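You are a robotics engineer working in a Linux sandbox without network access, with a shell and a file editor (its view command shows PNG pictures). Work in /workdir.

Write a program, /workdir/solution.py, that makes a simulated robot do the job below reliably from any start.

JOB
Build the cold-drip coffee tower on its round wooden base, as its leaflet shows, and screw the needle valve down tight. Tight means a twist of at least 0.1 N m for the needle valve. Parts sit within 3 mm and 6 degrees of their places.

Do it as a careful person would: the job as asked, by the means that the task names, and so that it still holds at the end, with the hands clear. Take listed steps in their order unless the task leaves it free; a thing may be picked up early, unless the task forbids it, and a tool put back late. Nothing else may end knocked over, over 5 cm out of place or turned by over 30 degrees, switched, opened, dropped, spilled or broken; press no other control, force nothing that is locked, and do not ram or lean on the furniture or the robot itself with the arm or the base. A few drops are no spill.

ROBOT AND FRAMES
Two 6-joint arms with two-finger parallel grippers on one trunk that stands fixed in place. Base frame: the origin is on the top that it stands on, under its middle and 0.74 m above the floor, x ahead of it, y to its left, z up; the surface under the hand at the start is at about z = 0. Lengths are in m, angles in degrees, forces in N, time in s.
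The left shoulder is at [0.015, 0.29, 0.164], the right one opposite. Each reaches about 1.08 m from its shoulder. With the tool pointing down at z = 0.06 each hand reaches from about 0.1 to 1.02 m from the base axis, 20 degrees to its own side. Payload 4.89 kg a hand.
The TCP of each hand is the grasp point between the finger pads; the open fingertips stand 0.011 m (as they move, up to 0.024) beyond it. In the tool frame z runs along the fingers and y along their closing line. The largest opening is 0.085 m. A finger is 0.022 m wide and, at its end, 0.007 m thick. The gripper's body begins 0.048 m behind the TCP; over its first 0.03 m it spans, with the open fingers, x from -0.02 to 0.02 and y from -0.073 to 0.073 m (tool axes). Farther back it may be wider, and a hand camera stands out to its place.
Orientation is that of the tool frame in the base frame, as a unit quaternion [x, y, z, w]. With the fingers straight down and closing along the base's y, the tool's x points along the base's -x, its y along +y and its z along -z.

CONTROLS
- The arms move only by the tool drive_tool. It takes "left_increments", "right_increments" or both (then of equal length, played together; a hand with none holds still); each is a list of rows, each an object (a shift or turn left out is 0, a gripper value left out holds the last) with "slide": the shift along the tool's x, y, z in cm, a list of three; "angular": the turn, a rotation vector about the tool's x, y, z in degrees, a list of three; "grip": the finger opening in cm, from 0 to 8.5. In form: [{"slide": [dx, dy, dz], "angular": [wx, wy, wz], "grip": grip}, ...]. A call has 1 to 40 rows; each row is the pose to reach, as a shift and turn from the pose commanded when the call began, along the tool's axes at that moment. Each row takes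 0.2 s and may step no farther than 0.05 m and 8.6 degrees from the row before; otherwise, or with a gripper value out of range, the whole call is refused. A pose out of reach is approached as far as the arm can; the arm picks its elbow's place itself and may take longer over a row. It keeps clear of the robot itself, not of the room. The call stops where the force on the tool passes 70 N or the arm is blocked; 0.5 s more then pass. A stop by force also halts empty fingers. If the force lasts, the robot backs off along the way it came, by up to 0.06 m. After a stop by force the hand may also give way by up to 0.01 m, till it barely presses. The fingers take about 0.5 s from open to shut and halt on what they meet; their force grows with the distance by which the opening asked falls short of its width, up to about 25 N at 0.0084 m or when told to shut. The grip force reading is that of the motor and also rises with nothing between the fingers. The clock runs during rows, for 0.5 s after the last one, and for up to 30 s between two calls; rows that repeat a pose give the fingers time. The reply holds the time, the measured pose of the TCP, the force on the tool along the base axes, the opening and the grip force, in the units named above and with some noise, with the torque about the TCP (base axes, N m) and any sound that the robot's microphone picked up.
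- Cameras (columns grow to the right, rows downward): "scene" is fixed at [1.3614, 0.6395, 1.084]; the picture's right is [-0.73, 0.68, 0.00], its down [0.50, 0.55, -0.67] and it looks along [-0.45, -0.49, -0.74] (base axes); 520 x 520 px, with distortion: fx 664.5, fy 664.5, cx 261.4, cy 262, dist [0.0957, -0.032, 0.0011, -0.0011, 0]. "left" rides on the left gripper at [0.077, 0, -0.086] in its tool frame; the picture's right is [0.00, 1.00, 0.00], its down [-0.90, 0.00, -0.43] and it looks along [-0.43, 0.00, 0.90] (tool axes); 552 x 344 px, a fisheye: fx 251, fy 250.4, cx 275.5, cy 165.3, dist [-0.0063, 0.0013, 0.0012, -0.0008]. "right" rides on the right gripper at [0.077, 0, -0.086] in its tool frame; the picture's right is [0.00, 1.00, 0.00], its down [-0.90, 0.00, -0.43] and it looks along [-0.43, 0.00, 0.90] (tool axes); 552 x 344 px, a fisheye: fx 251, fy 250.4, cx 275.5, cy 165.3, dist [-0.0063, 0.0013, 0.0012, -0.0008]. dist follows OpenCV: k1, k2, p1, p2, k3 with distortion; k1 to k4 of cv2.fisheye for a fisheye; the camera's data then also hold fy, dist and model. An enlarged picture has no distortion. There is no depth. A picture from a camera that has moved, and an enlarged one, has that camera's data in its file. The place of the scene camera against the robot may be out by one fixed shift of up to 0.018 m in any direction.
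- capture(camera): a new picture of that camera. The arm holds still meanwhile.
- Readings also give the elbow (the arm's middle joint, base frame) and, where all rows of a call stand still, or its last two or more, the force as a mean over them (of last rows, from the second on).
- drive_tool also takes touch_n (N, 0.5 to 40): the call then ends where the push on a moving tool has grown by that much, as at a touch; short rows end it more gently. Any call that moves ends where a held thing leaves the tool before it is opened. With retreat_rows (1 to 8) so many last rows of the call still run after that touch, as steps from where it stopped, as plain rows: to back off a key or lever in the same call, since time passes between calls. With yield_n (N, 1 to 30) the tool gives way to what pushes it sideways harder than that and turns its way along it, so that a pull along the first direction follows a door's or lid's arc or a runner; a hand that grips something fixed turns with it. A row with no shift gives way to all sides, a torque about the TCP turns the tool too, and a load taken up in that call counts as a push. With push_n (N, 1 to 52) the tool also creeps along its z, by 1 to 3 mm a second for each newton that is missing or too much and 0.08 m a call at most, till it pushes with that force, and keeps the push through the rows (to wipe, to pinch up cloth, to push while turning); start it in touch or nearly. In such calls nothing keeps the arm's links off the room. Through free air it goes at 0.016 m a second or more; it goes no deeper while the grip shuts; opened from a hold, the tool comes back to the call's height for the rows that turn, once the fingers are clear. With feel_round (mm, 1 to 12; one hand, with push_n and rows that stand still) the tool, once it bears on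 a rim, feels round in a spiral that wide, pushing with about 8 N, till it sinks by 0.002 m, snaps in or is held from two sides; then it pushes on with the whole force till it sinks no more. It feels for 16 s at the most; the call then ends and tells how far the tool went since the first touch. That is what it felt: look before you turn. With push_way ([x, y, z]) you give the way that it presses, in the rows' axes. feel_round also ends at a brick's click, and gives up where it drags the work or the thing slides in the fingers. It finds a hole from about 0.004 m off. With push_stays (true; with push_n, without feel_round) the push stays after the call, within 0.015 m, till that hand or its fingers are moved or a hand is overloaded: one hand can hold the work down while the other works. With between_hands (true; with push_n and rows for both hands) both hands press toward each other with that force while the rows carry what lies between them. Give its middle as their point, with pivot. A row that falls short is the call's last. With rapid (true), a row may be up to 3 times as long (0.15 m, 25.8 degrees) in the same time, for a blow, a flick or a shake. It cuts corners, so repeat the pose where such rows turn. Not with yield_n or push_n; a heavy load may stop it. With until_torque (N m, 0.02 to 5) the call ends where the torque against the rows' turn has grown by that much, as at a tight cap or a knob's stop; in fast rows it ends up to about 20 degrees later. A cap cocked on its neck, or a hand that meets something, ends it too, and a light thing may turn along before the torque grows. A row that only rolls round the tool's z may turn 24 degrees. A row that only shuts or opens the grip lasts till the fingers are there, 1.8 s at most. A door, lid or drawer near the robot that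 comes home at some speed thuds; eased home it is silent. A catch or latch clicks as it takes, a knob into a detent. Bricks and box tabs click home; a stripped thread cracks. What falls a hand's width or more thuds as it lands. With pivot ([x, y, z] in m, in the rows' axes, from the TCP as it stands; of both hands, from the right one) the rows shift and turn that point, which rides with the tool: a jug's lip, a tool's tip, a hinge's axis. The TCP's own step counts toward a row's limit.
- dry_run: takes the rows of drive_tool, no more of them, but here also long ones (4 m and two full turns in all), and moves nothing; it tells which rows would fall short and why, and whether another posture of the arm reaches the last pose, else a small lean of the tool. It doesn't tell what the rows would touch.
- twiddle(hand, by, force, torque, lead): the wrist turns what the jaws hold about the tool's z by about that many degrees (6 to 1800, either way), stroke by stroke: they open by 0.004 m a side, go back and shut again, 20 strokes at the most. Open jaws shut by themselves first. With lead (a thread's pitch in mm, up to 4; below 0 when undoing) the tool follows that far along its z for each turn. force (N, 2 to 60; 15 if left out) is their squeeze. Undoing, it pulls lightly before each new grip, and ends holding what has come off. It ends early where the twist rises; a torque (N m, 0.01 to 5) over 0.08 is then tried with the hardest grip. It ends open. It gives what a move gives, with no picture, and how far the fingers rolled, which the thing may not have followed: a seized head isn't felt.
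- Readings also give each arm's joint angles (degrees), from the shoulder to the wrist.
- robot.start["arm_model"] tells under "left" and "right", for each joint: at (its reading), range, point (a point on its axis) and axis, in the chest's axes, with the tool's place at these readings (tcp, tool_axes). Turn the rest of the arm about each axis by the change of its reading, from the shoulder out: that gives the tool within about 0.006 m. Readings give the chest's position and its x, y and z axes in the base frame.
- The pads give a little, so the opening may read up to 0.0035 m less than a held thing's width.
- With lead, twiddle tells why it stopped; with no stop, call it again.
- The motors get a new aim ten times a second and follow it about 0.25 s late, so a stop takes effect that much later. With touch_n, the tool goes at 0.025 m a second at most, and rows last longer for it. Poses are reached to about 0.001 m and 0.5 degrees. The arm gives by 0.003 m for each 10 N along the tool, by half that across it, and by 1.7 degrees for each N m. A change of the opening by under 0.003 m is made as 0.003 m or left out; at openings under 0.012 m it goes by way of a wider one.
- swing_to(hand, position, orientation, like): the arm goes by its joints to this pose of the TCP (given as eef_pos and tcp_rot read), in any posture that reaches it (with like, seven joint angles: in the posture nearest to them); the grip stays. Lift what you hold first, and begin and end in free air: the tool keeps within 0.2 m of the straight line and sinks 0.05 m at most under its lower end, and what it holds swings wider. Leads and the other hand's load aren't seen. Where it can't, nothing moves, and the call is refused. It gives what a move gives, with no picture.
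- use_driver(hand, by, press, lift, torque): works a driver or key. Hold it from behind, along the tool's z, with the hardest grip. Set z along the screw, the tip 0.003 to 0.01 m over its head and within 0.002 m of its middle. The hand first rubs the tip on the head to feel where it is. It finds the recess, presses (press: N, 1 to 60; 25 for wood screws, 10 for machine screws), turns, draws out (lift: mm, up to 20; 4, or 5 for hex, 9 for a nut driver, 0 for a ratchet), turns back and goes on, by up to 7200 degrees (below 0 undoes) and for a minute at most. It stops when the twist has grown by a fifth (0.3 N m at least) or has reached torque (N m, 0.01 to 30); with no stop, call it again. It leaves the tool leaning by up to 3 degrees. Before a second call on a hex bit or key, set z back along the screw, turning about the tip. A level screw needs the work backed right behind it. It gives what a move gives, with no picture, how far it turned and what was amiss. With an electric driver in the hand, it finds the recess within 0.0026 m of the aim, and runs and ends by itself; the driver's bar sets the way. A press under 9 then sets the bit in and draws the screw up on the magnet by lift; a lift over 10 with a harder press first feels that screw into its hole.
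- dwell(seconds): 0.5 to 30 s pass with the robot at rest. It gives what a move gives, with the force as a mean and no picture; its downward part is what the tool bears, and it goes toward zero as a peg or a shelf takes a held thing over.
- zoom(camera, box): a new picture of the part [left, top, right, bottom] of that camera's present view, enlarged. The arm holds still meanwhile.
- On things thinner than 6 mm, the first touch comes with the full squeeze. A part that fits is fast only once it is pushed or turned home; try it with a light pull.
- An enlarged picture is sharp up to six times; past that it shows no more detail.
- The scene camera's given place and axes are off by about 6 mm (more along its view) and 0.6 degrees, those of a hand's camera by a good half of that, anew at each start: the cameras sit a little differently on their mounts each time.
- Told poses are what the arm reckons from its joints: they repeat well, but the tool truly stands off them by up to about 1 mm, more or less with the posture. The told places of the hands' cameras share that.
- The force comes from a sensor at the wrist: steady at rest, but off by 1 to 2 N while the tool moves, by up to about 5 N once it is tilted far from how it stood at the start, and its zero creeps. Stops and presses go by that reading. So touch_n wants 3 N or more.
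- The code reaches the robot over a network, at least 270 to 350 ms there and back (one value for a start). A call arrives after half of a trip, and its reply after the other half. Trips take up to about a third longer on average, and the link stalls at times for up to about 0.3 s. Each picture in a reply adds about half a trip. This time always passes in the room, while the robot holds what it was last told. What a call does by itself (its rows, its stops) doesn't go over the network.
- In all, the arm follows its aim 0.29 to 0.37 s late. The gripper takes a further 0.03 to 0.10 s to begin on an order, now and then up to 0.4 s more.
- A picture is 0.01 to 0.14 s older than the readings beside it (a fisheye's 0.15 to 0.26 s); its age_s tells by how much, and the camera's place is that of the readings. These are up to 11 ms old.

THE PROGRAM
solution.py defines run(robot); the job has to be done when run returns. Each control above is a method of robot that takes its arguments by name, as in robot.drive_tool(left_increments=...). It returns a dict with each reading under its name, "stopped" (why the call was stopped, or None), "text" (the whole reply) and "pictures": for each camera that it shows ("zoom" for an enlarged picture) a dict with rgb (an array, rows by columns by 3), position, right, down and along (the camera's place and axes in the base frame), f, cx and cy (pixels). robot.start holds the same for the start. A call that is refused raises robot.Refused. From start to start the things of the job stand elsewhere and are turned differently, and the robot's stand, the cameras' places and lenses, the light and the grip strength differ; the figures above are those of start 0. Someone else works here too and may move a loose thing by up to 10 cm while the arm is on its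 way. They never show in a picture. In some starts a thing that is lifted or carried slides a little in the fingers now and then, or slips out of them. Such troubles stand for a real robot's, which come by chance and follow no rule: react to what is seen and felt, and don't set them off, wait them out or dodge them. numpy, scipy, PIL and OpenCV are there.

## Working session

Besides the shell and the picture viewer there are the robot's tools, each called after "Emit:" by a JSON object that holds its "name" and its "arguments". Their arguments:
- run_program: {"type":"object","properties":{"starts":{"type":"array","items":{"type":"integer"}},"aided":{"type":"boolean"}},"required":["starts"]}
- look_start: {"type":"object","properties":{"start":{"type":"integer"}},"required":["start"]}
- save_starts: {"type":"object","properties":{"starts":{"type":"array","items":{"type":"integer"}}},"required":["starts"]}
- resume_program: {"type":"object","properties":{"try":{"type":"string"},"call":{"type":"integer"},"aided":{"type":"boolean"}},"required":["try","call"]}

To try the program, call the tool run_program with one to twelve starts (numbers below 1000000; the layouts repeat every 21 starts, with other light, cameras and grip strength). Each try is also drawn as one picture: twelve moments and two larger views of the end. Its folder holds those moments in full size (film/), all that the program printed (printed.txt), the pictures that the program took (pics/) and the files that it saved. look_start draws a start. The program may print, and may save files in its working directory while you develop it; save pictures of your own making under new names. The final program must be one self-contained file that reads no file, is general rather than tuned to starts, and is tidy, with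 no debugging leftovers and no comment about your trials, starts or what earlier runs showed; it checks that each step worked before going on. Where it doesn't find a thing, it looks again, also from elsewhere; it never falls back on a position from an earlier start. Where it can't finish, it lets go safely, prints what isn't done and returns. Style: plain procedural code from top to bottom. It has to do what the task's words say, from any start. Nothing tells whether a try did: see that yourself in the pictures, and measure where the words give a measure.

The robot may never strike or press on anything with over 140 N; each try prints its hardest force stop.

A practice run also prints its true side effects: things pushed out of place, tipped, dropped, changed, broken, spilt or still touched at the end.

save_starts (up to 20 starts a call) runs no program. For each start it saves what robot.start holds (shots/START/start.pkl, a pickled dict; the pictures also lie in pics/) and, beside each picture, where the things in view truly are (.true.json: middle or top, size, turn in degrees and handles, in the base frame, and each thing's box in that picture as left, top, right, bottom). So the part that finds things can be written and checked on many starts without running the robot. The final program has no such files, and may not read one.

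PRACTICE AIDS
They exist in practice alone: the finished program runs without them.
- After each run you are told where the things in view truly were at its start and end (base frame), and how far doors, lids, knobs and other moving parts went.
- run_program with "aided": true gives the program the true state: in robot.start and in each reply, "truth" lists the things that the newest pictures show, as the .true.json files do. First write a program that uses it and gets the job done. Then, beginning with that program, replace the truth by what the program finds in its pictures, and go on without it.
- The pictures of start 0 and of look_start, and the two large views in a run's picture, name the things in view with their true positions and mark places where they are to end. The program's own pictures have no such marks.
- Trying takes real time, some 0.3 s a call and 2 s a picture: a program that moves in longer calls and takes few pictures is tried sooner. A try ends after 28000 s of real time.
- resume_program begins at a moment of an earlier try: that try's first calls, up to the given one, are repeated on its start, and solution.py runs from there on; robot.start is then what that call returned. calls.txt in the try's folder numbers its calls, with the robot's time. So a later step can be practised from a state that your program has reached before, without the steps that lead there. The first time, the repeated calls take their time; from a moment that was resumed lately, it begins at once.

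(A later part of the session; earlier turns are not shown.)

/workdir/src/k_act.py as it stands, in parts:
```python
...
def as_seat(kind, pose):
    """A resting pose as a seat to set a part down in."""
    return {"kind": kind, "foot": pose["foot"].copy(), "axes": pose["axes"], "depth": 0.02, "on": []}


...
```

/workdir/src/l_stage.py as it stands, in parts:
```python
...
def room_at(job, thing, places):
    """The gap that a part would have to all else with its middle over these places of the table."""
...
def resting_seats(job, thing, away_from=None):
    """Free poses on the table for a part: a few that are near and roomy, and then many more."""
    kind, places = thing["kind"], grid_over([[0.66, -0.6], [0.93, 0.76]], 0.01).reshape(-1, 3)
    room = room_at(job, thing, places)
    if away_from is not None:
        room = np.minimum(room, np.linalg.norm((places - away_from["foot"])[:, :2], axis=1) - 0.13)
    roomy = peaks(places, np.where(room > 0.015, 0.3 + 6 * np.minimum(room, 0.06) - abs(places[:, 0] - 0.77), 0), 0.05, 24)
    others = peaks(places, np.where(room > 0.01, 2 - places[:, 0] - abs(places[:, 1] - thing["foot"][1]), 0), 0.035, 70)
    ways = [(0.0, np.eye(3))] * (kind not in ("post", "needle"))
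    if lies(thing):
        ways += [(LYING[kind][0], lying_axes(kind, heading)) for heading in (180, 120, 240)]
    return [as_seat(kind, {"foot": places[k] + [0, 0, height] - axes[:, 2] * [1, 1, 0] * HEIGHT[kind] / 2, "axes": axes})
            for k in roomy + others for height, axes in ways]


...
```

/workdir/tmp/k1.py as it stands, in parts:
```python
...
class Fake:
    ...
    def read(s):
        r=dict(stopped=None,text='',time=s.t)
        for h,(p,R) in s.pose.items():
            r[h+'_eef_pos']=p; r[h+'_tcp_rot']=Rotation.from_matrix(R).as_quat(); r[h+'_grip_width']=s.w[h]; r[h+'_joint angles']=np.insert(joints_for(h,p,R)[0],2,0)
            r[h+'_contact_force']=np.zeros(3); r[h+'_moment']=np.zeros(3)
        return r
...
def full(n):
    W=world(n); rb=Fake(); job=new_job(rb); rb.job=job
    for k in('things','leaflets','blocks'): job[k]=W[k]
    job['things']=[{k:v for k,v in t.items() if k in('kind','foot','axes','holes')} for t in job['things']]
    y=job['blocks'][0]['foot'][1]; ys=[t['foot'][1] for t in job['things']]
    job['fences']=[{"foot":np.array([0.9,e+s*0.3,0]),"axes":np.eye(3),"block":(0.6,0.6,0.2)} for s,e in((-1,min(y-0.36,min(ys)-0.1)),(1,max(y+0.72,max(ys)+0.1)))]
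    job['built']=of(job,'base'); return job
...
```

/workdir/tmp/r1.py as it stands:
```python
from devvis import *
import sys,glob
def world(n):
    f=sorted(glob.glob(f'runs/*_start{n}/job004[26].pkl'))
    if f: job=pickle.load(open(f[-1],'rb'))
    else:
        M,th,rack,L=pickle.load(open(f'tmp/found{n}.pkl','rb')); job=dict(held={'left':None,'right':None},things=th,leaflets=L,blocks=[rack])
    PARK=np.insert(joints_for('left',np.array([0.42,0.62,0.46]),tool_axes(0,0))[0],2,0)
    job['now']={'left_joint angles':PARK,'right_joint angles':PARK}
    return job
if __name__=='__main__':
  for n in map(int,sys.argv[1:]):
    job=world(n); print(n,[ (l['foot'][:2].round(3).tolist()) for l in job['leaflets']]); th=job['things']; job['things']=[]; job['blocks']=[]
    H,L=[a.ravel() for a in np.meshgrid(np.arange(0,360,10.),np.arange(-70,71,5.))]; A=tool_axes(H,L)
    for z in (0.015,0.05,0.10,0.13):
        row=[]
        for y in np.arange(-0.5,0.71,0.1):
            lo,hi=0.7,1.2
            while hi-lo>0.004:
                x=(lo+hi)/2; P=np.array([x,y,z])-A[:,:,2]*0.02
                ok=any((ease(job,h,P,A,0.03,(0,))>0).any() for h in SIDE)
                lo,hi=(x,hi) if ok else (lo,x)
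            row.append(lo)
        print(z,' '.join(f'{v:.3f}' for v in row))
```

View /workdir/tmp/m.png

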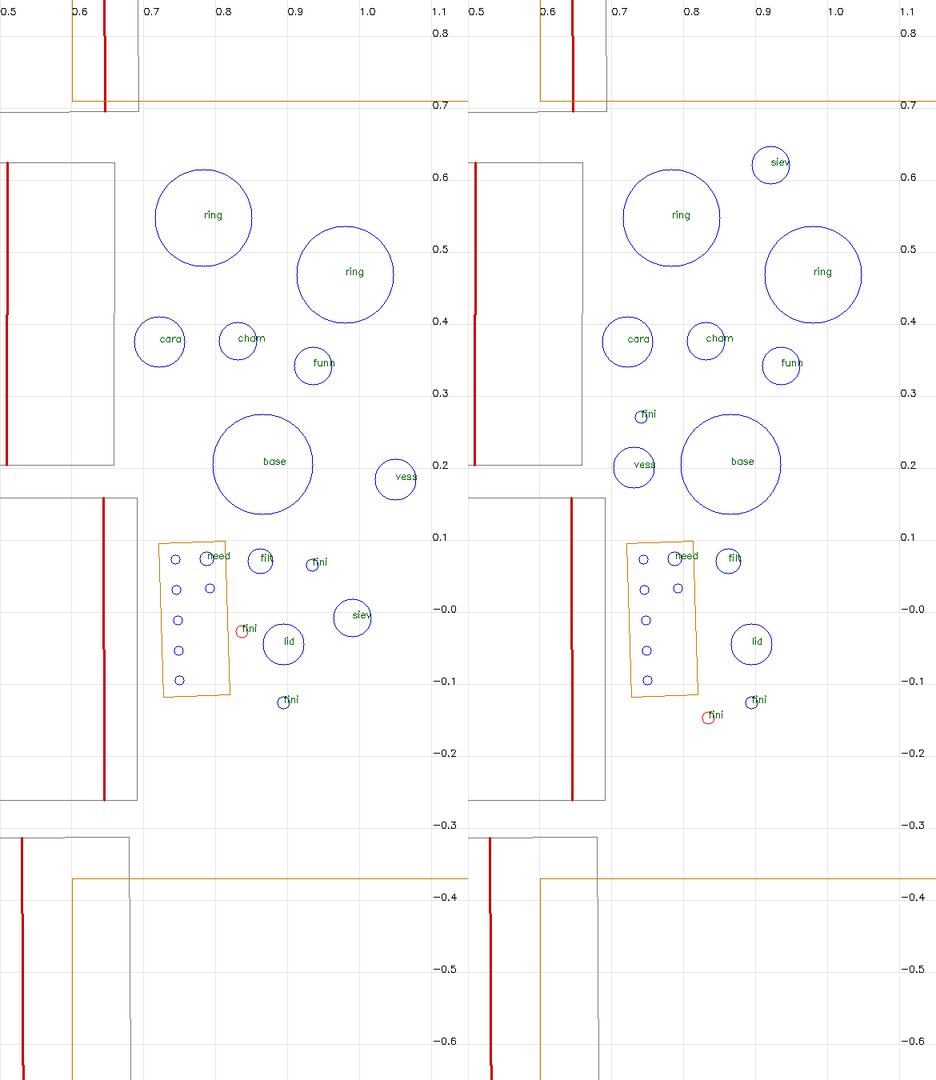

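```bash
cd /workdir; cat tmp/k_a.txt | cut -c1-150; python - <<'EOF'
def sub(f,a,b):
    s=open(f).read(); assert s.count(a)==1,(f,a,s.count(a)); open(f,'w').write(s.replace(a,b))
f='src/l_stage.py'
sub(f,'''    return [as_seat(kind, {"foot": places[k] + [0, 0, height] - axes[:, 2] * [1, 1, 0] * HEIGHT[kind] / 2, "axes": axes})
            for k in roomy + others for height, axes in ways]
''','''    poses = [(places[k] + [0, 0, height] - axes[:, 2] * [1, 1, 0] * HEIGHT[kind] / 2, axes) for k in roomy + others for height, axes in ways]
    if kind not in ("post", "needle", "ring") and away_from is None:
        rack = job["blocks"][0]
        on_rack = rack["foot"] + np.outer([0, -0.035, 0.035, -0.07, 0.07], rack["axes"][:, 1]) + RACK[2] * UP
        poses[8:8] = [(foot, np.eye(3)) for foot in on_rack[room_at({**job, "blocks": []}, thing, on_rack) > 0.008]]
    return [as_seat(kind, {"foot": foot, "axes": axes}) for foot, axes in poses]
''')
sub(f,'''    """Free poses on the table for a part: a few that are near and roomy, and then many more."""''','''    """Free poses for a part on the table or on the rack, which both hands reach; those that are near and roomy first."""''')
s=open('tmp/k1.py').read()
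s=s.replace("    job['fences']=[{","    job['fences']=W.get('fences') or [{")
open('tmp/k1.py','w').write(s)
EOF
cat > tmp/x6.py <<'EOF'
from r1 import *
for n in range(20):
    W=world(n)
    if W.get('fences'): print(n,[round(f['foot'][1]-np.sign(f['foot'][1])*0.3,2) for f in W['fences']],W['blocks'][0]['foot'][:2].round(2))
EOF
./py tmp/x6.py 2>&1 | tail -15;  (timeout 500 ./py tmp/k1.py 16 8 10 > tmp/k_a.txt 2>&1 &) ; timeout 400 ./py tmp/k1.py 1 > tmp/k_b.txt 2>&1; cat tmp/k_a.txt tmp/k_b.txt | cut -c1-170
```

```text
L 19 base [0.866 0.125]
   plan relocate finial 0.88 [760. 210.   0.] [0. 0. 1.]
   plan pull filter left [0.86] [160.] [-24.] [-28.98  -7.76]
   plan pull filter left [0.88] [160.] [-24.] [-9.66 -2.59]
   plan relocate filter 0.77 [870. 280.   0.] [0. 0. 1.]
   plan pull funnel left [0.94] [140.] [-12.] [-56.57  56.57]
   plan pull funnel left [1.] [100.] [0.] [-14.14  14.14]
   plan pull sieve right [0.27] [210.] [-24.] [-28.98   7.76]
   plan pull sieve right [0.8] [220.] [-24.] [-28.98  -7.76]
   plan pull sieve right [0.88] [230.] [-24.] [-28.98  -7.76]
   plan pull sieve right [0.94] [180.] [-12.] [-25.98 -15.  ]
   plan pull sieve right [0.98] [290.] [0.] [-25.98 -15.  ]
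   plan pull sieve right [0.98] [210.] [0.] [-9.66 -2.59]
   staged 93 s
0 [np.float64(-0.58), np.float64(0.53)] [ 0.71 -0.24]
4 [np.float64(-0.58), np.float64(0.58)] [ 0.71 -0.19]
5 [np.float64(-0.58), np.float64(0.52)] [ 0.71 -0.24]
L 16 base [0.871 0.141]
   plan pull finial left [1.] [140.] [0.] [ 0. 20.]
   plan pull finial left [1.] [40.] [0.] [ 0. 20.]
   plan pull finial left [1.] [20.] [0.] [ 0. 10.]
   plan relocate finial 0.88 [770. 240.   0.] [0. 0. 1.]
   plan pull finial right [0.94] [140.] [-12.] [-17.32 -10.  ]
   plan pull finial right [0.94] [130.] [-12.] [-17.32 -10.  ]
   plan pull finial right [1.] [120.] [0.] [-17.32 -10.  ]
   plan pull finial right [1.] [70.] [0.] [-10.   0.]
   plan relocate vessel 0.95 [760. 320.   0.] [0. 0. 1.]
   plan pull lid right [0.94] [140.] [-12.] [-56.57 -56.57]
   plan pull lid right [1.] [60.] [0.] [-14.49  -3.88]
   staged 59 s
   plan relocate sieve 0.87 [ 780. -350.    0.] [0. 0. 1.]
   plan relocate finial 0.8 [ 770. -370.    0.] [0. 0. 1.]
   plan relocate lid 0.39 [760.  -85.   22.5] [0. 0. 1.]
   screw 5.4
   built 19 calls 533 t 953 cpu 116
L 8 base [0.86  0.177]
   plan relocate lid 0.67 [830. 410.   0.] [0. 0. 1.]
   plan relocate vessel 0.82 [840.  20.   0.] [0. 0. 1.]
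   plan pull finial right [0.66] [200.] [-24.] [-17.32 -10.  ]
   plan pull finial right [0.7] [200.] [-24.] [-17.32 -10.  ]
   plan pull finial right [0.94] [180.] [-12.] [-17.32 -10.  ]
   plan pull finial right [0.94] [180.] [-12.] [-17.32 -10.  ]
   staged 28 s
   plan relocate sieve 0.87 [ 770. -310.    0.] [0. 0. 1.]
   plan relocate finial 0.88 [705.  -42.5  22.5] [0. 0. 1.]
   plan relocate finial 0.84 [ 770. -330.    0.] [0. 0. 1.]
   plan relocate finial 0.73 [ 770. -330.    0.] [0. 0. 1.]
   screw 6.0
   built 19 calls 470 t 865 cpu 102
L 10 base [0.873 0.154]
   plan pull sieve right [0.94] [170.] [-12.] [-15.   -25.98]
   plan pull sieve right [0.94] [170.] [-12.] [-15.   -25.98]
   plan pull sieve right [0.94] [160.] [-12.] [-10.   -17.32]
   staged 18 s
   plan relocate sieve 0.87 [ 770. -300.    0.] [0. 0. 1.]
   plan relocate finial 0.9 [710.  -35.   22.5] [0. 0. 1.]
   plan relocate finial 0.8 [ 770. -320.    0.] [0. 0. 1.]
   plan relocate lid 0.64 [710.  -35.   22.5] [0. 0. 1.]
   screw 5.4
   built 19 calls 435 t 814 cpu 97
L 1 base [0.864 0.205]
   plan pull finial left [1.] [60.] [0.] [  5.18 -19.32]
   plan pull finial left [1.] [90.] [0.] [  5.18 -19.32]
   plan pull finial left [0.94] [80.] [-12.] [ -0. -20.]
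   plan pull finial left [0.94] [80.] [-12.] [ -0. -20.]
   plan pull finial left [0.94] [90.] [-12.] [-10.   -17.32]
   plan pull finial left [0.72] [90.] [-12.] [ -0. -20.]
   plan pull finial left [0.78] [90.] [-12.] [-2.5  -4.33]
   plan relocate finial 0.9 [740. 270.   0.] [0. 0. 1.]
   plan pull sieve left [0.29] [330.] [36.] [-7.76 28.98]
   plan pull sieve left [0.56] [130.] [-36.] [-15.    25.98]
   plan pull sieve left [0.88] [170.] [-24.] [-21.21  21.21]
   plan pull sieve left [0.88] [120.] [-24.] [-15.    25.98]
   plan relocate sieve 0.93 [920. 620.   0.] [0. 0. 1.]
   plan pull vessel left [0.74] [210.] [-12.] [-60.   0.]
   plan relocate vessel 0.82 [730. 200.   0.] [0. 0. 1.]
   staged 39 s
```

```bash
cd /workdir; wc -l src/*; ls runs | tail -5; ls tmp | head -100
```

```text
   16 src/a_head.py
   84 src/b_arm.py
   72 src/c_parts.py
  166 src/d_room.py
   90 src/e_move.py
  240 src/f_sight.py
   15 src/g_look.py
  183 src/h_find.py
  115 src/i_plan.py
   61 src/j_survey.py
  237 src/k_act.py
  257 src/l_stage.py
   94 src/m_screw.py
   82 src/n_build.py
 1712 total
029_start0
030_start0
031_start0
032_start0
033_start0
__pycache__
a.png
a.txt
b.png
b.txt
cands.pkl
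d0.png
d1.png
draw.py
e1.py
e2.py
e3.py
e4.py
e5.py
e6.py
e7.py
f1.py
f2.py
found0.pkl
found1.pkl
found11.pkl
found14.pkl
found19.pkl
found3.pkl
found5.pkl
found9.pkl
h1.py
hough.pkl
i_plan_old.txt
k1.py
k2.py
k3.py
k4.py
k5.py
k6.py
k7.py
k8.py
k9.py
k_a.txt
k_b.txt
m.png
m0.png
m1.png
m1.py
m2.py
mounts.pkl
noroute12.pkl
noroute2.pkl
noroute7.pkl
noroute8.pkl
noroute9.pkl
o1.py
o1.txt
o2.py
o2.txt
p1.py
prof
r1.py
r2.py
r3.py
s1.py
staged1.pkl
state15.pkl
state16.pkl
t1.py
t2.py
t3.py
t4.py
t5.py
t6.py
t7.py
t8.py
v1.py
v2.py
v3.py
v4.py
v5.py
v6.py
v7.py
v8.py
v9.py
w1.py
x1.py
x2.py
x3.py
x4.py
x5.py
x6.py
```

```bash
cd /workdir; cat src/a_head.py src/b_arm.py src/c_parts.py src/d_room.py
```

```text
import cv2
import numpy as np
from scipy import ndimage
from scipy.optimize import least_squares
from scipy.sparse.csgraph import dijkstra
from scipy.spatial.transform import Rotation

MM = 0.001
UP = np.array([0.0, 0.0, 1.0])
SIDE = {"left": 1.0, "right": -1.0}
OTHER = {"left": "right", "right": "left"}


class Trouble(Exception):
    """A step cannot be finished."""


# ---------------------------------------------------------------- the arms

JOINT_LIMITS = np.array([[-100, 100], [-60, 105], [14, 155], [-60, 265], [15, 165], [-172, 172]], float)
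CAMERA_IN_TOOL = np.array([0.077, 0.0, -0.086])


def tool_axes(heading, lean):
    """Tool orientations with a level closing line: the camera stands opposite to the heading,
    and the fingers lean toward the heading (degrees)."""
    heading, lean = np.broadcast_arrays(heading, lean)
    angles = np.stack([heading, 180.0 - lean], -1)
    return Rotation.from_euler("ZY", angles, degrees=True).as_matrix()


def joints_for(hand, p, axes):
    """Joint angles (degrees) for TCP poses, elbow up; NaN where a pose is out of reach."""
    p, axes = np.atleast_2d(p), np.reshape(axes, (-1, 3, 3))
    s, x, z = SIDE[hand], axes[:, :, 0], axes[:, :, 2]
    d = p - 0.242 * z - [0.06, 0.42 * s, 0.164]
    turn = np.arctan2(d[:, 1], d[:, 0]) + s * np.arcsin(np.minimum(0.134 / np.hypot(d[:, 0], d[:, 1]), 1))
    out = np.c_[np.cos(turn), np.sin(turn), 0 * turn]
    pitch = np.arctan2(-(z * out).sum(1), -z[:, 2])
    link = np.cos(pitch)[:, None] * out - np.sin(pitch)[:, None] * UP
    r, h = ((d - 0.1 * link) * out).sum(1), (d - 0.1 * link)[:, 2]
    bend = np.arccos(np.clip((r * r + h * h - 0.425**2 - 0.392**2) / (2 * 0.425 * 0.392), -1, 1))
    lift = np.arctan2(r, h) - np.arctan2(0.392 * np.sin(bend), 0.425 + 0.392 * np.cos(bend))
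    swing = np.pi / 2 + np.arcsin(np.clip(s * (z * np.cross(UP, out)).sum(1), -1, 1))
    roll = -s * np.arctan2((np.cross(-link, x) * z).sum(1), (-link * x).sum(1))
    q = np.degrees(np.c_[-s * turn, lift, bend, lift + bend - pitch, swing, roll])
    q[:, 3] = (q[:, 3] + 76) % 360 - 76
    q[((q < JOINT_LIMITS[:, 0]) | (q > JOINT_LIMITS[:, 1])).any(1)] = np.nan
    return q


def arm_at(hand, q):
    """TCP places, tool axes, and the balls (middles, radii) that wrap the arm's links."""
    s, a = SIDE[hand], np.radians(np.atleast_2d(q))[:, :, None]
    out = np.cos(a[:, 0]) * [1, 0, 0] - s * np.sin(a[:, 0]) * [0, 1, 0]
    inward = -s * np.cross(UP, out)
    foot = np.array([0.06, 0.42 * s, 0.164]) + 0.007 * inward
    elbow = foot + 0.425 * (np.sin(a[:, 1]) * out + np.cos(a[:, 1]) * UP)
    wrist = elbow + 0.392 * (np.sin(a[:, 1] + a[:, 2]) * out + np.cos(a[:, 1] + a[:, 2]) * UP)
    pitch = a[:, 1] + a[:, 2] - a[:, 3]
    link = np.cos(pitch) * out - np.sin(pitch) * UP
    z = -np.sin(a[:, 4]) * (np.sin(pitch) * out + np.cos(pitch) * UP) + np.cos(a[:, 4]) * inward
    x = -np.cos(a[:, 5]) * link + s * np.sin(a[:, 5]) * np.cross(z, link)
    second = wrist + 0.127 * inward
    third = second + 0.1 * link
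    tubes = [(0.6 * elbow + 0.4 * foot + 0.131 * inward, elbow + 0.131 * inward, np.linspace(0.075, 0.088, 6)),
             (elbow + 0.1 * inward, elbow + 0.03 * inward, np.linspace(0.08, 0.065, 3)),
             (elbow, wrist, np.interp(np.linspace(0, 392, 28), [73, 102, 116, 275, 350, 392], [62, 45, 39, 39, 55, 66]) * MM),
             (wrist + 0.025 * inward, second, np.linspace(0.06, 0.046, 6)),
             (second - 0.02 * link, third, np.full(6, 0.046)),
             (third - 0.02 * z, third + 0.12 * z, np.linspace(0.048, 0.042, 8))]
    middles = [u[:, None] + (v - u)[:, None] * np.linspace(0, 1, len(r))[:, None] for u, v, r in tubes]
    radii = np.concatenate([r for _, _, r in tubes])
    return third + 0.242 * z, np.stack([x, np.cross(z, x), z], -1), np.concatenate(middles, 1), radii


def fingertip(opening):
    """How far the fingertips stand beyond the TCP."""
    return np.sqrt(0.0575**2 - (opening / 2 - 0.0057)**2) - 0.033


def gripper_balls(opening):
    """Balls (x, y, z, radius in the tool frame) that wrap the fingers, the gripper's body and the camera."""
    y, tip = opening / 2, fingertip(opening)
    swing = np.arctan2(0.037, 0.044) - np.arcsin((y - 0.0057) / 0.0575)
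    knuckle = np.array([0.0306 + 0.0317 * np.cos(swing - 0.119), -0.0835 + 0.0317 * np.sin(swing - 0.119)])
    side = [(x, y + 0.004, tip - d, 0.004) for x in (-0.007, 0, 0.007) for d in (0.004, 0.012, 0.02, 0.028, 0.036)]
    side += [(x, y + d, tip, 0) for x in (-0.011, 0.011) for d in (0, 0.007)]
    for x in (-1, 1):
        side += [(0.002 * x, y + 0.008, tip - 0.022, 0.006), (0.004 * x, y + 0.011, tip - 0.034, 0.008)]
        for t in (0, 0.5, 1):
            side.append((0.012 * x, (1 - t) * (y + 0.0075) + t * 0.0132, (1 - t) * (tip - 0.0445) - t * 0.0775, 0.008))
        for t in (0, 0.33, 0.67, 1):
            side.append((0.004 * x, *((1 - t) * np.array([y + 0.0255, tip - 0.051]) + t * knuckle), 0.011))
    side += [(0, 0.016, -0.069, 0.021), (0, 0.035, -0.085, 0.018), (0.083, 0.009, -0.1, 0.024)]
    side = np.array(side)
    body = [(0, 0, -0.097, 0.037), (0, 0, -0.12, 0.039), (0.055, 0, -0.115, 0.02)]
    body += [(-0.05, 0, z, 0.02) for z in (-0.069, -0.085, -0.1)]
    return np.vstack([side, side * [1, -1, 1, 1], body])


# ---------------------------------------------------------------- the parts

# Each part is turned from a profile: (radius, height) in mm, from its foot up the outside and down the inside.
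PROFILES = {
    "base": [(0, 0), (68.5, 0), (70, 1.5), (70, 18.5), (68.5, 20), (38.3, 20), (36.8, 18.5), (36.8, 17), (0, 17)],
    "ring": [(24.5, 0), (66.5, 0), (68, 1.5), (68, 18.5), (66.5, 20), (24.5, 20), (23.2, 18.5), (23.2, 1.5)],
    "post": [(0, 0), (4, 0), (5, 1), (5, 9.5), (6.5, 9.5), (7.5, 10.5), (7.5, 103.5), (6.5, 104.5), (5, 104.5), (5, 113), (4, 114), (0, 114)],
    "carafe": [(0, 0), (33, 0), (36, 3), (36, 23), (23, 55), (23, 72), (20, 72), (20, 55), (33, 23), (33, 3), (0, 3)],
    "funnel": [(3.7, 0), (17.2, 0), (19.2, 2), (19.2, 7), (27, 7), (27, 16), (26, 17), (7.5, 13), (3.7, 7)],
    "chamber": [(2, 0), (20.7, 0), (22.25, 1.5), (22.25, 28), (27.5, 28), (27.5, 66), (25, 66), (25, 34), (19.7, 28), (19.7, 2.5), (2, 2.5)],
    "filter": [(0, 0), (17.5, 0), (18.5, 1), (18.5, 3.5), (17.8, 4.2), (2, 4.2), (2, 42), (6.5, 42), (6.5, 52.5), (5, 54), (0, 54)],
    "sieve": [(0, 0), (23, 0), (24.5, 1.5), (24.5, 5), (27.5, 5), (27.5, 8), (27, 8.5), (6, 8.5), (6, 20.5), (4.5, 22), (0, 22)],
    "finial": [(0, 0), (4, 0), (5, 1), (5, 10), (8, 10), (9, 11), (9, 22), (7.4, 25.5), (0, 27)],
    "vessel": [(3, 0), (20.7, 0), (22.25, 1.5), (22.25, 24.4), (29.5, 24.4), (29.5, 77), (27, 77), (27, 30), (19.7, 24), (19.7, 3), (7.5, 3), (7.5, 16), (6.5, 16), (3, 13)],
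    "lid": [(3.8, 0), (24.8, 0), (26.3, 1.5), (26.3, 6), (29.3, 6), (29.3, 15.5), (27.8, 17), (5.3, 17), (3.8, 15.5)],
    "needle": [(0, 0), (1.6, 0), (3, 1.4), (3, 77), (10.8, 77), (10.8, 89), (9.8, 89.7), (0, 89.7)],
}
# The corners of each profile that show as edges even where they are not its outline.
CREASES = {"base": [4, 5, 7], "ring": [4, 5, 6], "post": [9, 10], "carafe": [5, 6], "funnel": [], "chamber": [5, 6], "filter": [7, 9],
           "sieve": [7, 8], "finial": [7], "vessel": [5, 6, 11, 13], "lid": [6, 7, 8], "needle": [6]}
# The three post holes of the base and of a ring, in the part's frame.
HOLES = 0.054 * np.array([[np.cos(a), np.sin(a), 0] for a in np.radians([0, 120, 240])])
HOLE_RADIUS = 0.0056
GLASS = ("carafe", "chamber", "vessel")


def distance_table(profile):
    """The signed distance to a profile for each half millimetre of radius and height, from 10 mm under its foot."""
    inside = np.zeros((540, 340), np.uint8)
    cv2.fillPoly(inside, [np.round((np.array(profile) + [0, 10]) * 64).astype(np.int32)], 1, shift=4)
    return (ndimage.distance_transform_edt(1 - inside) - ndimage.distance_transform_edt(inside))[::2, ::2] / 4 * MM


DISTANCES = {kind: distance_table(profile) for kind, profile in PROFILES.items()}
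RADIUS = {kind: max(r for r, _ in profile) * MM for kind, profile in PROFILES.items()}
HEIGHT = {kind: max(z for _, z in profile) * MM for kind, profile in PROFILES.items()}

# Where on a part (radius, height) its colour shows, and the limits of that colour against the table's:
# the logarithms of brightness, of red over green and of green over blue.
WHITE = ((0.0, 1.0), (-0.14, 0.06), (-0.15, 0.1))
COLOURS = {
    "base": ((20, 17), ((-0.4, 0.8), (-0.14, 0.4), (0.05, 0.6))), "ring": ((40, 20), ((-1.0, 0.35), (0.04, 0.6), (0.0, 0.6))),
    "post": ((3, 95), ((-1.0, 0.6), (-0.1, 0.5), (0.15, 1.3))), "carafe": ((14, 40), ((-0.2, 0.5), (-0.1, 0.03), (-0.08, 0.06))),
    "funnel": ((18, 14), WHITE), "chamber": ((14, 40), ((-0.8, 0.25), (0.05, 0.5), (0.14, 1.3))),
    "filter": ((11, 4), WHITE), "sieve": ((21, 8), ((-0.2, 0.9), *WHITE[1:])),
    "finial": ((4, 20), ((-0.8, 0.4), (-0.12, 0.4), (0.55, 3.0))), "vessel": ((17, 45), ((-0.7, 0.3), (-0.5, -0.04), (-0.5, -0.03))),
    "lid": ((17, 17), ((0.0, 0.8), (-0.14, 0.3), (-0.04, 0.45))), "needle": ((6, 90), ((-0.8, 0.4), (-0.12, 0.4), (0.4, 3.0))),
}
COUNTS = {"base": 1, "ring": 2, "carafe": 1, "funnel": 1, "chamber": 1, "filter": 1, "sieve": 1, "vessel": 1, "lid": 1, "finial": 3}
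# The rack's size, the places of the posts and of the needle in it, and how high their feet stand there.
RACK = np.array([0.092, 0.214, 0.0225])
RACK_PLACES = [("post", -0.023, 0.042 * k, 0.013) for k in range(-2, 3)] + [("post", 0.023, 0.042, 0.013), ("needle", 0.023, 0.084, 0.0058)]
LEAFLET_HEIGHT, LEAFLET_LEAN, LEAFLET_FOOT = 0.259, 0.149, 0.195
RADIUS["leaflet"], HEIGHT["leaflet"] = 0.21, LEAFLET_HEIGHT
# The least share of a part's edges that must agree with a picture.
LEAST = {"base": 0.4, "ring": 0.38, "post": 0.35, "carafe": 0.42, "funnel": 0.5, "chamber": 0.36, "filter": 0.42, "sieve": 0.4,
         "finial": 0.42, "vessel": 0.36, "lid": 0.4, "needle": 0.38}
# Parts that may lie on their side: the height of the foot's middle then, and how the axis rises (degrees).
LYING = {"finial": (0.009, 0), "post": (0.0075, 0), "needle": (0.003, 6), "filter": (0.0178, -13.5),
         "vessel": (0.0295, 0), "chamber": (0.0275, 0), "carafe": (0.036, 0)}
# Where a part is pinched: its width there, the lowest height on its axis that the pads cover, the lowest height
# that a pad's corner may reach, and how much higher it can still be held (all in mm).
GRIPS = {"carafe": (46, 56.5, 0, 6), "funnel": (54, 6.5, 2, 3.5), "post": (15, 80, 0, 10), "ring": (47.5, 3, 2.5, 4), "chamber": (55, 45, 0, 10),
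         "filter": (13, 42, 0, 3), "sieve": (12, 10, 10, 2.5), "finial": (18, 12, 11.7, 2.5), "vessel": (59, 55, 0, 11),
         "lid": (58.6, 7.2, 2, 2), "needle": (22, 78, 78, 2), "base": (33, 3, 2.5, 4)}
# The order of the leaflet: what comes next, the height of its foot over the base's foot, and how deep it goes in (mm).
STEPS = [("carafe", 17, 3), ("funnel", 82, 7), *[("post", 10.5, 9.5)] * 3, ("ring", 115, 9.5), ("chamber", 107, 28), ("filter", 111, 62),
         ("sieve", 168, 5), *[("post", 125.5, 9.5)] * 3, ("ring", 230, 9.5), *[("finial", 240, 10)] * 3, ("vessel", 225.6, 24.4),
         ("lid", 296.6, 6), ("needle", 238.4, 75.5)]
# Parts that may be let go some way (mm) over their seats, since they slide home by themselves.
SHORTS = {"filter": (0, 7, 14, 21), "finial": (0, 4), "post": (0, 4)}

# ---------------------------------------------------------------- keeping clear

ARMS_APART = 0.005
JOINT_WEIGHTS = np.array([1.0, 1.0, 0.7, 0.4, 0.4, 0.2])


def turned(angle):
    """The turn about the vertical by so many degrees."""
    return Rotation.from_euler("z", angle, degrees=True).as_matrix()


def leaflet_gap(leaflet, points):
    """Distance to the wedge that a standing leaflet and its props fill."""
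    local = (points - leaflet["foot"] - 0.006 * UP) @ leaflet["axes"]
    across = np.inf
    for foot in (LEAFLET_LEAN, LEAFLET_LEAN - LEAFLET_FOOT):
        slope = np.array([foot, -LEAFLET_HEIGHT]) / np.hypot(foot, LEAFLET_HEIGHT)
        x, z = local[..., 0], local[..., 2] - LEAFLET_HEIGHT
        along = np.maximum(x * slope[0] + z * slope[1], 0)
        across = np.minimum(across, np.hypot(x - along * slope[0], z - along * slope[1]))
    depth = -z / LEAFLET_HEIGHT
    inside = (x < depth * LEAFLET_LEAN) & (x > depth * (LEAFLET_LEAN - LEAFLET_FOOT))
    return np.hypot(np.where(inside, 0, across), np.maximum(abs(local[..., 1]) - RADIUS["leaflet"], 0))


def thing_gap(thing, points):
    """Distance to a part, or to a block such as the rack."""
    local = (points - thing["foot"]) @ thing["axes"]
    if "block" in thing:
        beyond = abs(local - [0, 0, thing["block"][2] / 2]) - np.array(thing["block"]) / 2
        return np.linalg.norm(np.maximum(beyond, 0), axis=-1) + np.minimum(beyond.max(-1), 0)
    table = DISTANCES[thing["kind"]]
    r, z = np.hypot(local[..., 0], local[..., 1]) * 2000, local[..., 2] * 2000 + 20
    column, row = np.minimum(r, table.shape[1] - 1), np.clip(z, 0, table.shape[0] - 1)
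    return table[(row + 0.5).astype(int), (column + 0.5).astype(int)] + np.hypot(r - column, z - row) / 2000 * 0.8


def held_balls(kind, foot, axes):
    """Points (as balls of no radius) on the outside of a part that has this pose in the tool frame."""
    profile, points = np.array(PROFILES[kind]) * MM, []
    for a, b in zip(profile, profile[1:]):
        if b[1] > a[1] + 0.003 or a[1] == b[1] == 0:
            for r, z in np.linspace(b, a, 1 if a[1] == b[1] else 2 + int((b[1] - a[1]) / 0.022)):
                around = np.linspace(0, 2 * np.pi, int(np.clip(r / 0.002, 5, 24)), endpoint=False)
                points.append(np.c_[r * np.cos(around), r * np.sin(around), z + 0 * around])
    points = np.vstack(points) @ axes.T + foot
    return np.c_[points, np.zeros(len(points))]


def balls_gap(things, points, radii):
    """For each pose, the least distance from its balls to the things."""
    least = np.full(len(points), 1.0)
    low, high = points.min(1) - 0.16, points.max(1) + 0.16
    for thing in things:
        reach = max(thing["block"]) / 2 if "block" in thing else 0
        near = ((thing["foot"] + reach > low) & (thing["foot"] - reach < high)).all(1)
        if near.any():
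            least[near] = np.minimum(least[near], (thing_gap(thing, points[near]) - radii).min(1))
    return least


def is_held(job, thing):
    return any(thing is held for held in job["held"].values())


def parking(hand):
    """The pose in which a hand is out of the other's way."""
    return np.array([0.42, 0.62 * SIDE[hand], 0.46]), tool_axes(0, 0)


def body_of(hand, q, balls):
    """For each posture, the middles and radii of the balls round an arm's links and then round its hand."""
    p, axes, links, radii = arm_at(hand, q)
    return np.concatenate([links, p[:, None] + balls[:, :3] @ axes.transpose(0, 2, 1)], 1), np.r_[radii, balls[:, 3]]


def gap_between(ours, theirs, stride=1):
    """The distance from each of our bodies to the first of theirs."""
    a, b = np.float32(ours[0][:, ::stride]), np.float32(theirs[0][0, ::stride])
    apart = np.sqrt(abs((a**2).sum(-1)[..., None] - 2 * a @ b.T + (b**2).sum(1)))
    return ((apart - np.float32(theirs[1][::stride])).min(2) - ours[1][::stride]).min(1)


def clearances(job, hand, q, balls, skip=(), parked=True):
    """For each posture: the arm's and the hand's distance to everything, and the hand's to the table."""
    body = body_of(hand, q, balls)
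    links, radii, tool = body[0][:, :-len(balls)], body[1][:-len(balls)], body[0][:, -len(balls):]
    things = [t for t in job["things"] + job["blocks"] + job["fences"] if not (is_held(job, t) or t.get("lost") or any(t is s for s in skip))]
    arm = np.minimum(balls_gap(things, links[:, 24:], radii[24:]), (links[..., 2] - radii).min(1))
    near = balls_gap(things, tool, balls[:, 3])
    for leaflet in job["leaflets"]:
        arm = np.minimum(arm, (leaflet_gap(leaflet, links) - radii).min(1))
        near = np.minimum(near, (leaflet_gap(leaflet, tool[:, ::3]) - balls[::3, 3]).min(1) - 0.005)
    other = OTHER[hand]
    theirs = body_of(other, joints_for(other, *parking(other)) if parked else posture(job, other), hand_balls(job, other))
    arm = np.minimum(arm, gap_between(body, theirs, 5) - 0.05 if parked else gap_between(body, theirs) - ARMS_APART)
    return arm, near, (tool[..., 2] - balls[:, 3]).min(1)


def hand_balls(job, hand, opening=None):
    """Balls round the hand and what it holds."""
    balls = gripper_balls(job["now"][hand + "_grip_width"] if opening is None else opening)
    held = job["held"][hand]
    return balls if held is None else np.vstack([balls, held_balls(held["kind"], *held["in_hand"])])


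def posture(job, hand):
    return np.delete(np.array(job["now"][hand + "_joint angles"], float), 2)


def between(a, b, step=2.0):
    """Postures along the straight way from one to another."""
    count = int(np.max(abs(b - a) * [1.5, 1.5, 1, 0.6, 0.6, 0.25]) / step) + 2
    return a + (b - a) * np.linspace(0, 1, count)[:, None]


def shortest_way(nodes, is_clear):
    """A way from the first posture to the second over clear steps between near ones, or None."""
    cost = np.linalg.norm((nodes[:, None] - nodes) * JOINT_WEIGHTS, axis=-1) + 1
    near = cost <= np.sort(cost, 1)[:, min(12, len(nodes) - 1), None]
    cost, passed = cost * (near | near.T), set()
    for _ in range(150):
        before, way = dijkstra(cost, indices=1, return_predecessors=True)[1], [0]
        if before[0] < 0:
            return None
        while way[-1] != 1:
            way.append(before[way[-1]])
        for a, b in zip(way, way[1:]):
            if (a, b) not in passed and not is_clear(nodes[a], nodes[b]):
                cost[a, b] = cost[b, a] = 0
                break
            passed.add((a, b))
        else:
            route = [0]
            while route[-1] != 1:
                ahead = way[way.index(route[-1]) + 1:]
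                route.append(next(k for k in ahead[::-1] if k == ahead[0] or is_clear(nodes[route[-1]], nodes[k])))
            return list(nodes[route])
    return None


def find_route(job, hand, goal, balls):
    """Postures to pass through on a clear way to the goal, or None. The margin grows with the distance from both ends."""
    ends, random = np.array([posture(job, hand), goal]), np.random.default_rng(0)
    at_ends = np.min(clearances(job, hand, ends, balls, parked=False), 0)

    def spare(q):
        away = np.linalg.norm((q[:, None] - ends) * JOINT_WEIGHTS, axis=-1)
        needed = np.minimum(margin, (at_ends - 0.002 + margin / 20 * away).min(1))
        return np.min(clearances(job, hand, q, balls, parked=False), 0) - needed

    def is_clear(a, b):
        return spare(between(a, b)).min() >= 0

    for margin, spread in ((0.03, 0.7), (0.03, 1.5), (0.02, 1.0), (0.012, 0.7), (0.012, 2.0)) if at_ends[1] > -0.003 else ():
        if is_clear(*ends):
            return list(ends)
        share = np.r_[random.uniform(0, 1, 120), np.arange(100) % 2][:, None]
        sizes = spread * np.r_[np.ones(120), np.geomspace(0.08, 1, 100)][:, None]
        nodes = ends[0] + share * (goal - ends[0]) + sizes * random.normal([0, -14, 0, -8, 0, 0], [4, 8, 10, 14, 7, 20], (220, 6))
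        nodes = np.clip(nodes, JOINT_LIMITS[:, 0] + [1, 1, 4, 1, 8, 1], JOINT_LIMITS[:, 1] - [1, 1, 1, 1, 8, 1])
        route = shortest_way(np.vstack([ends, nodes[spare(nodes) > 0.002]]), is_clear)
        if route is not None:
            return route
    return None
```

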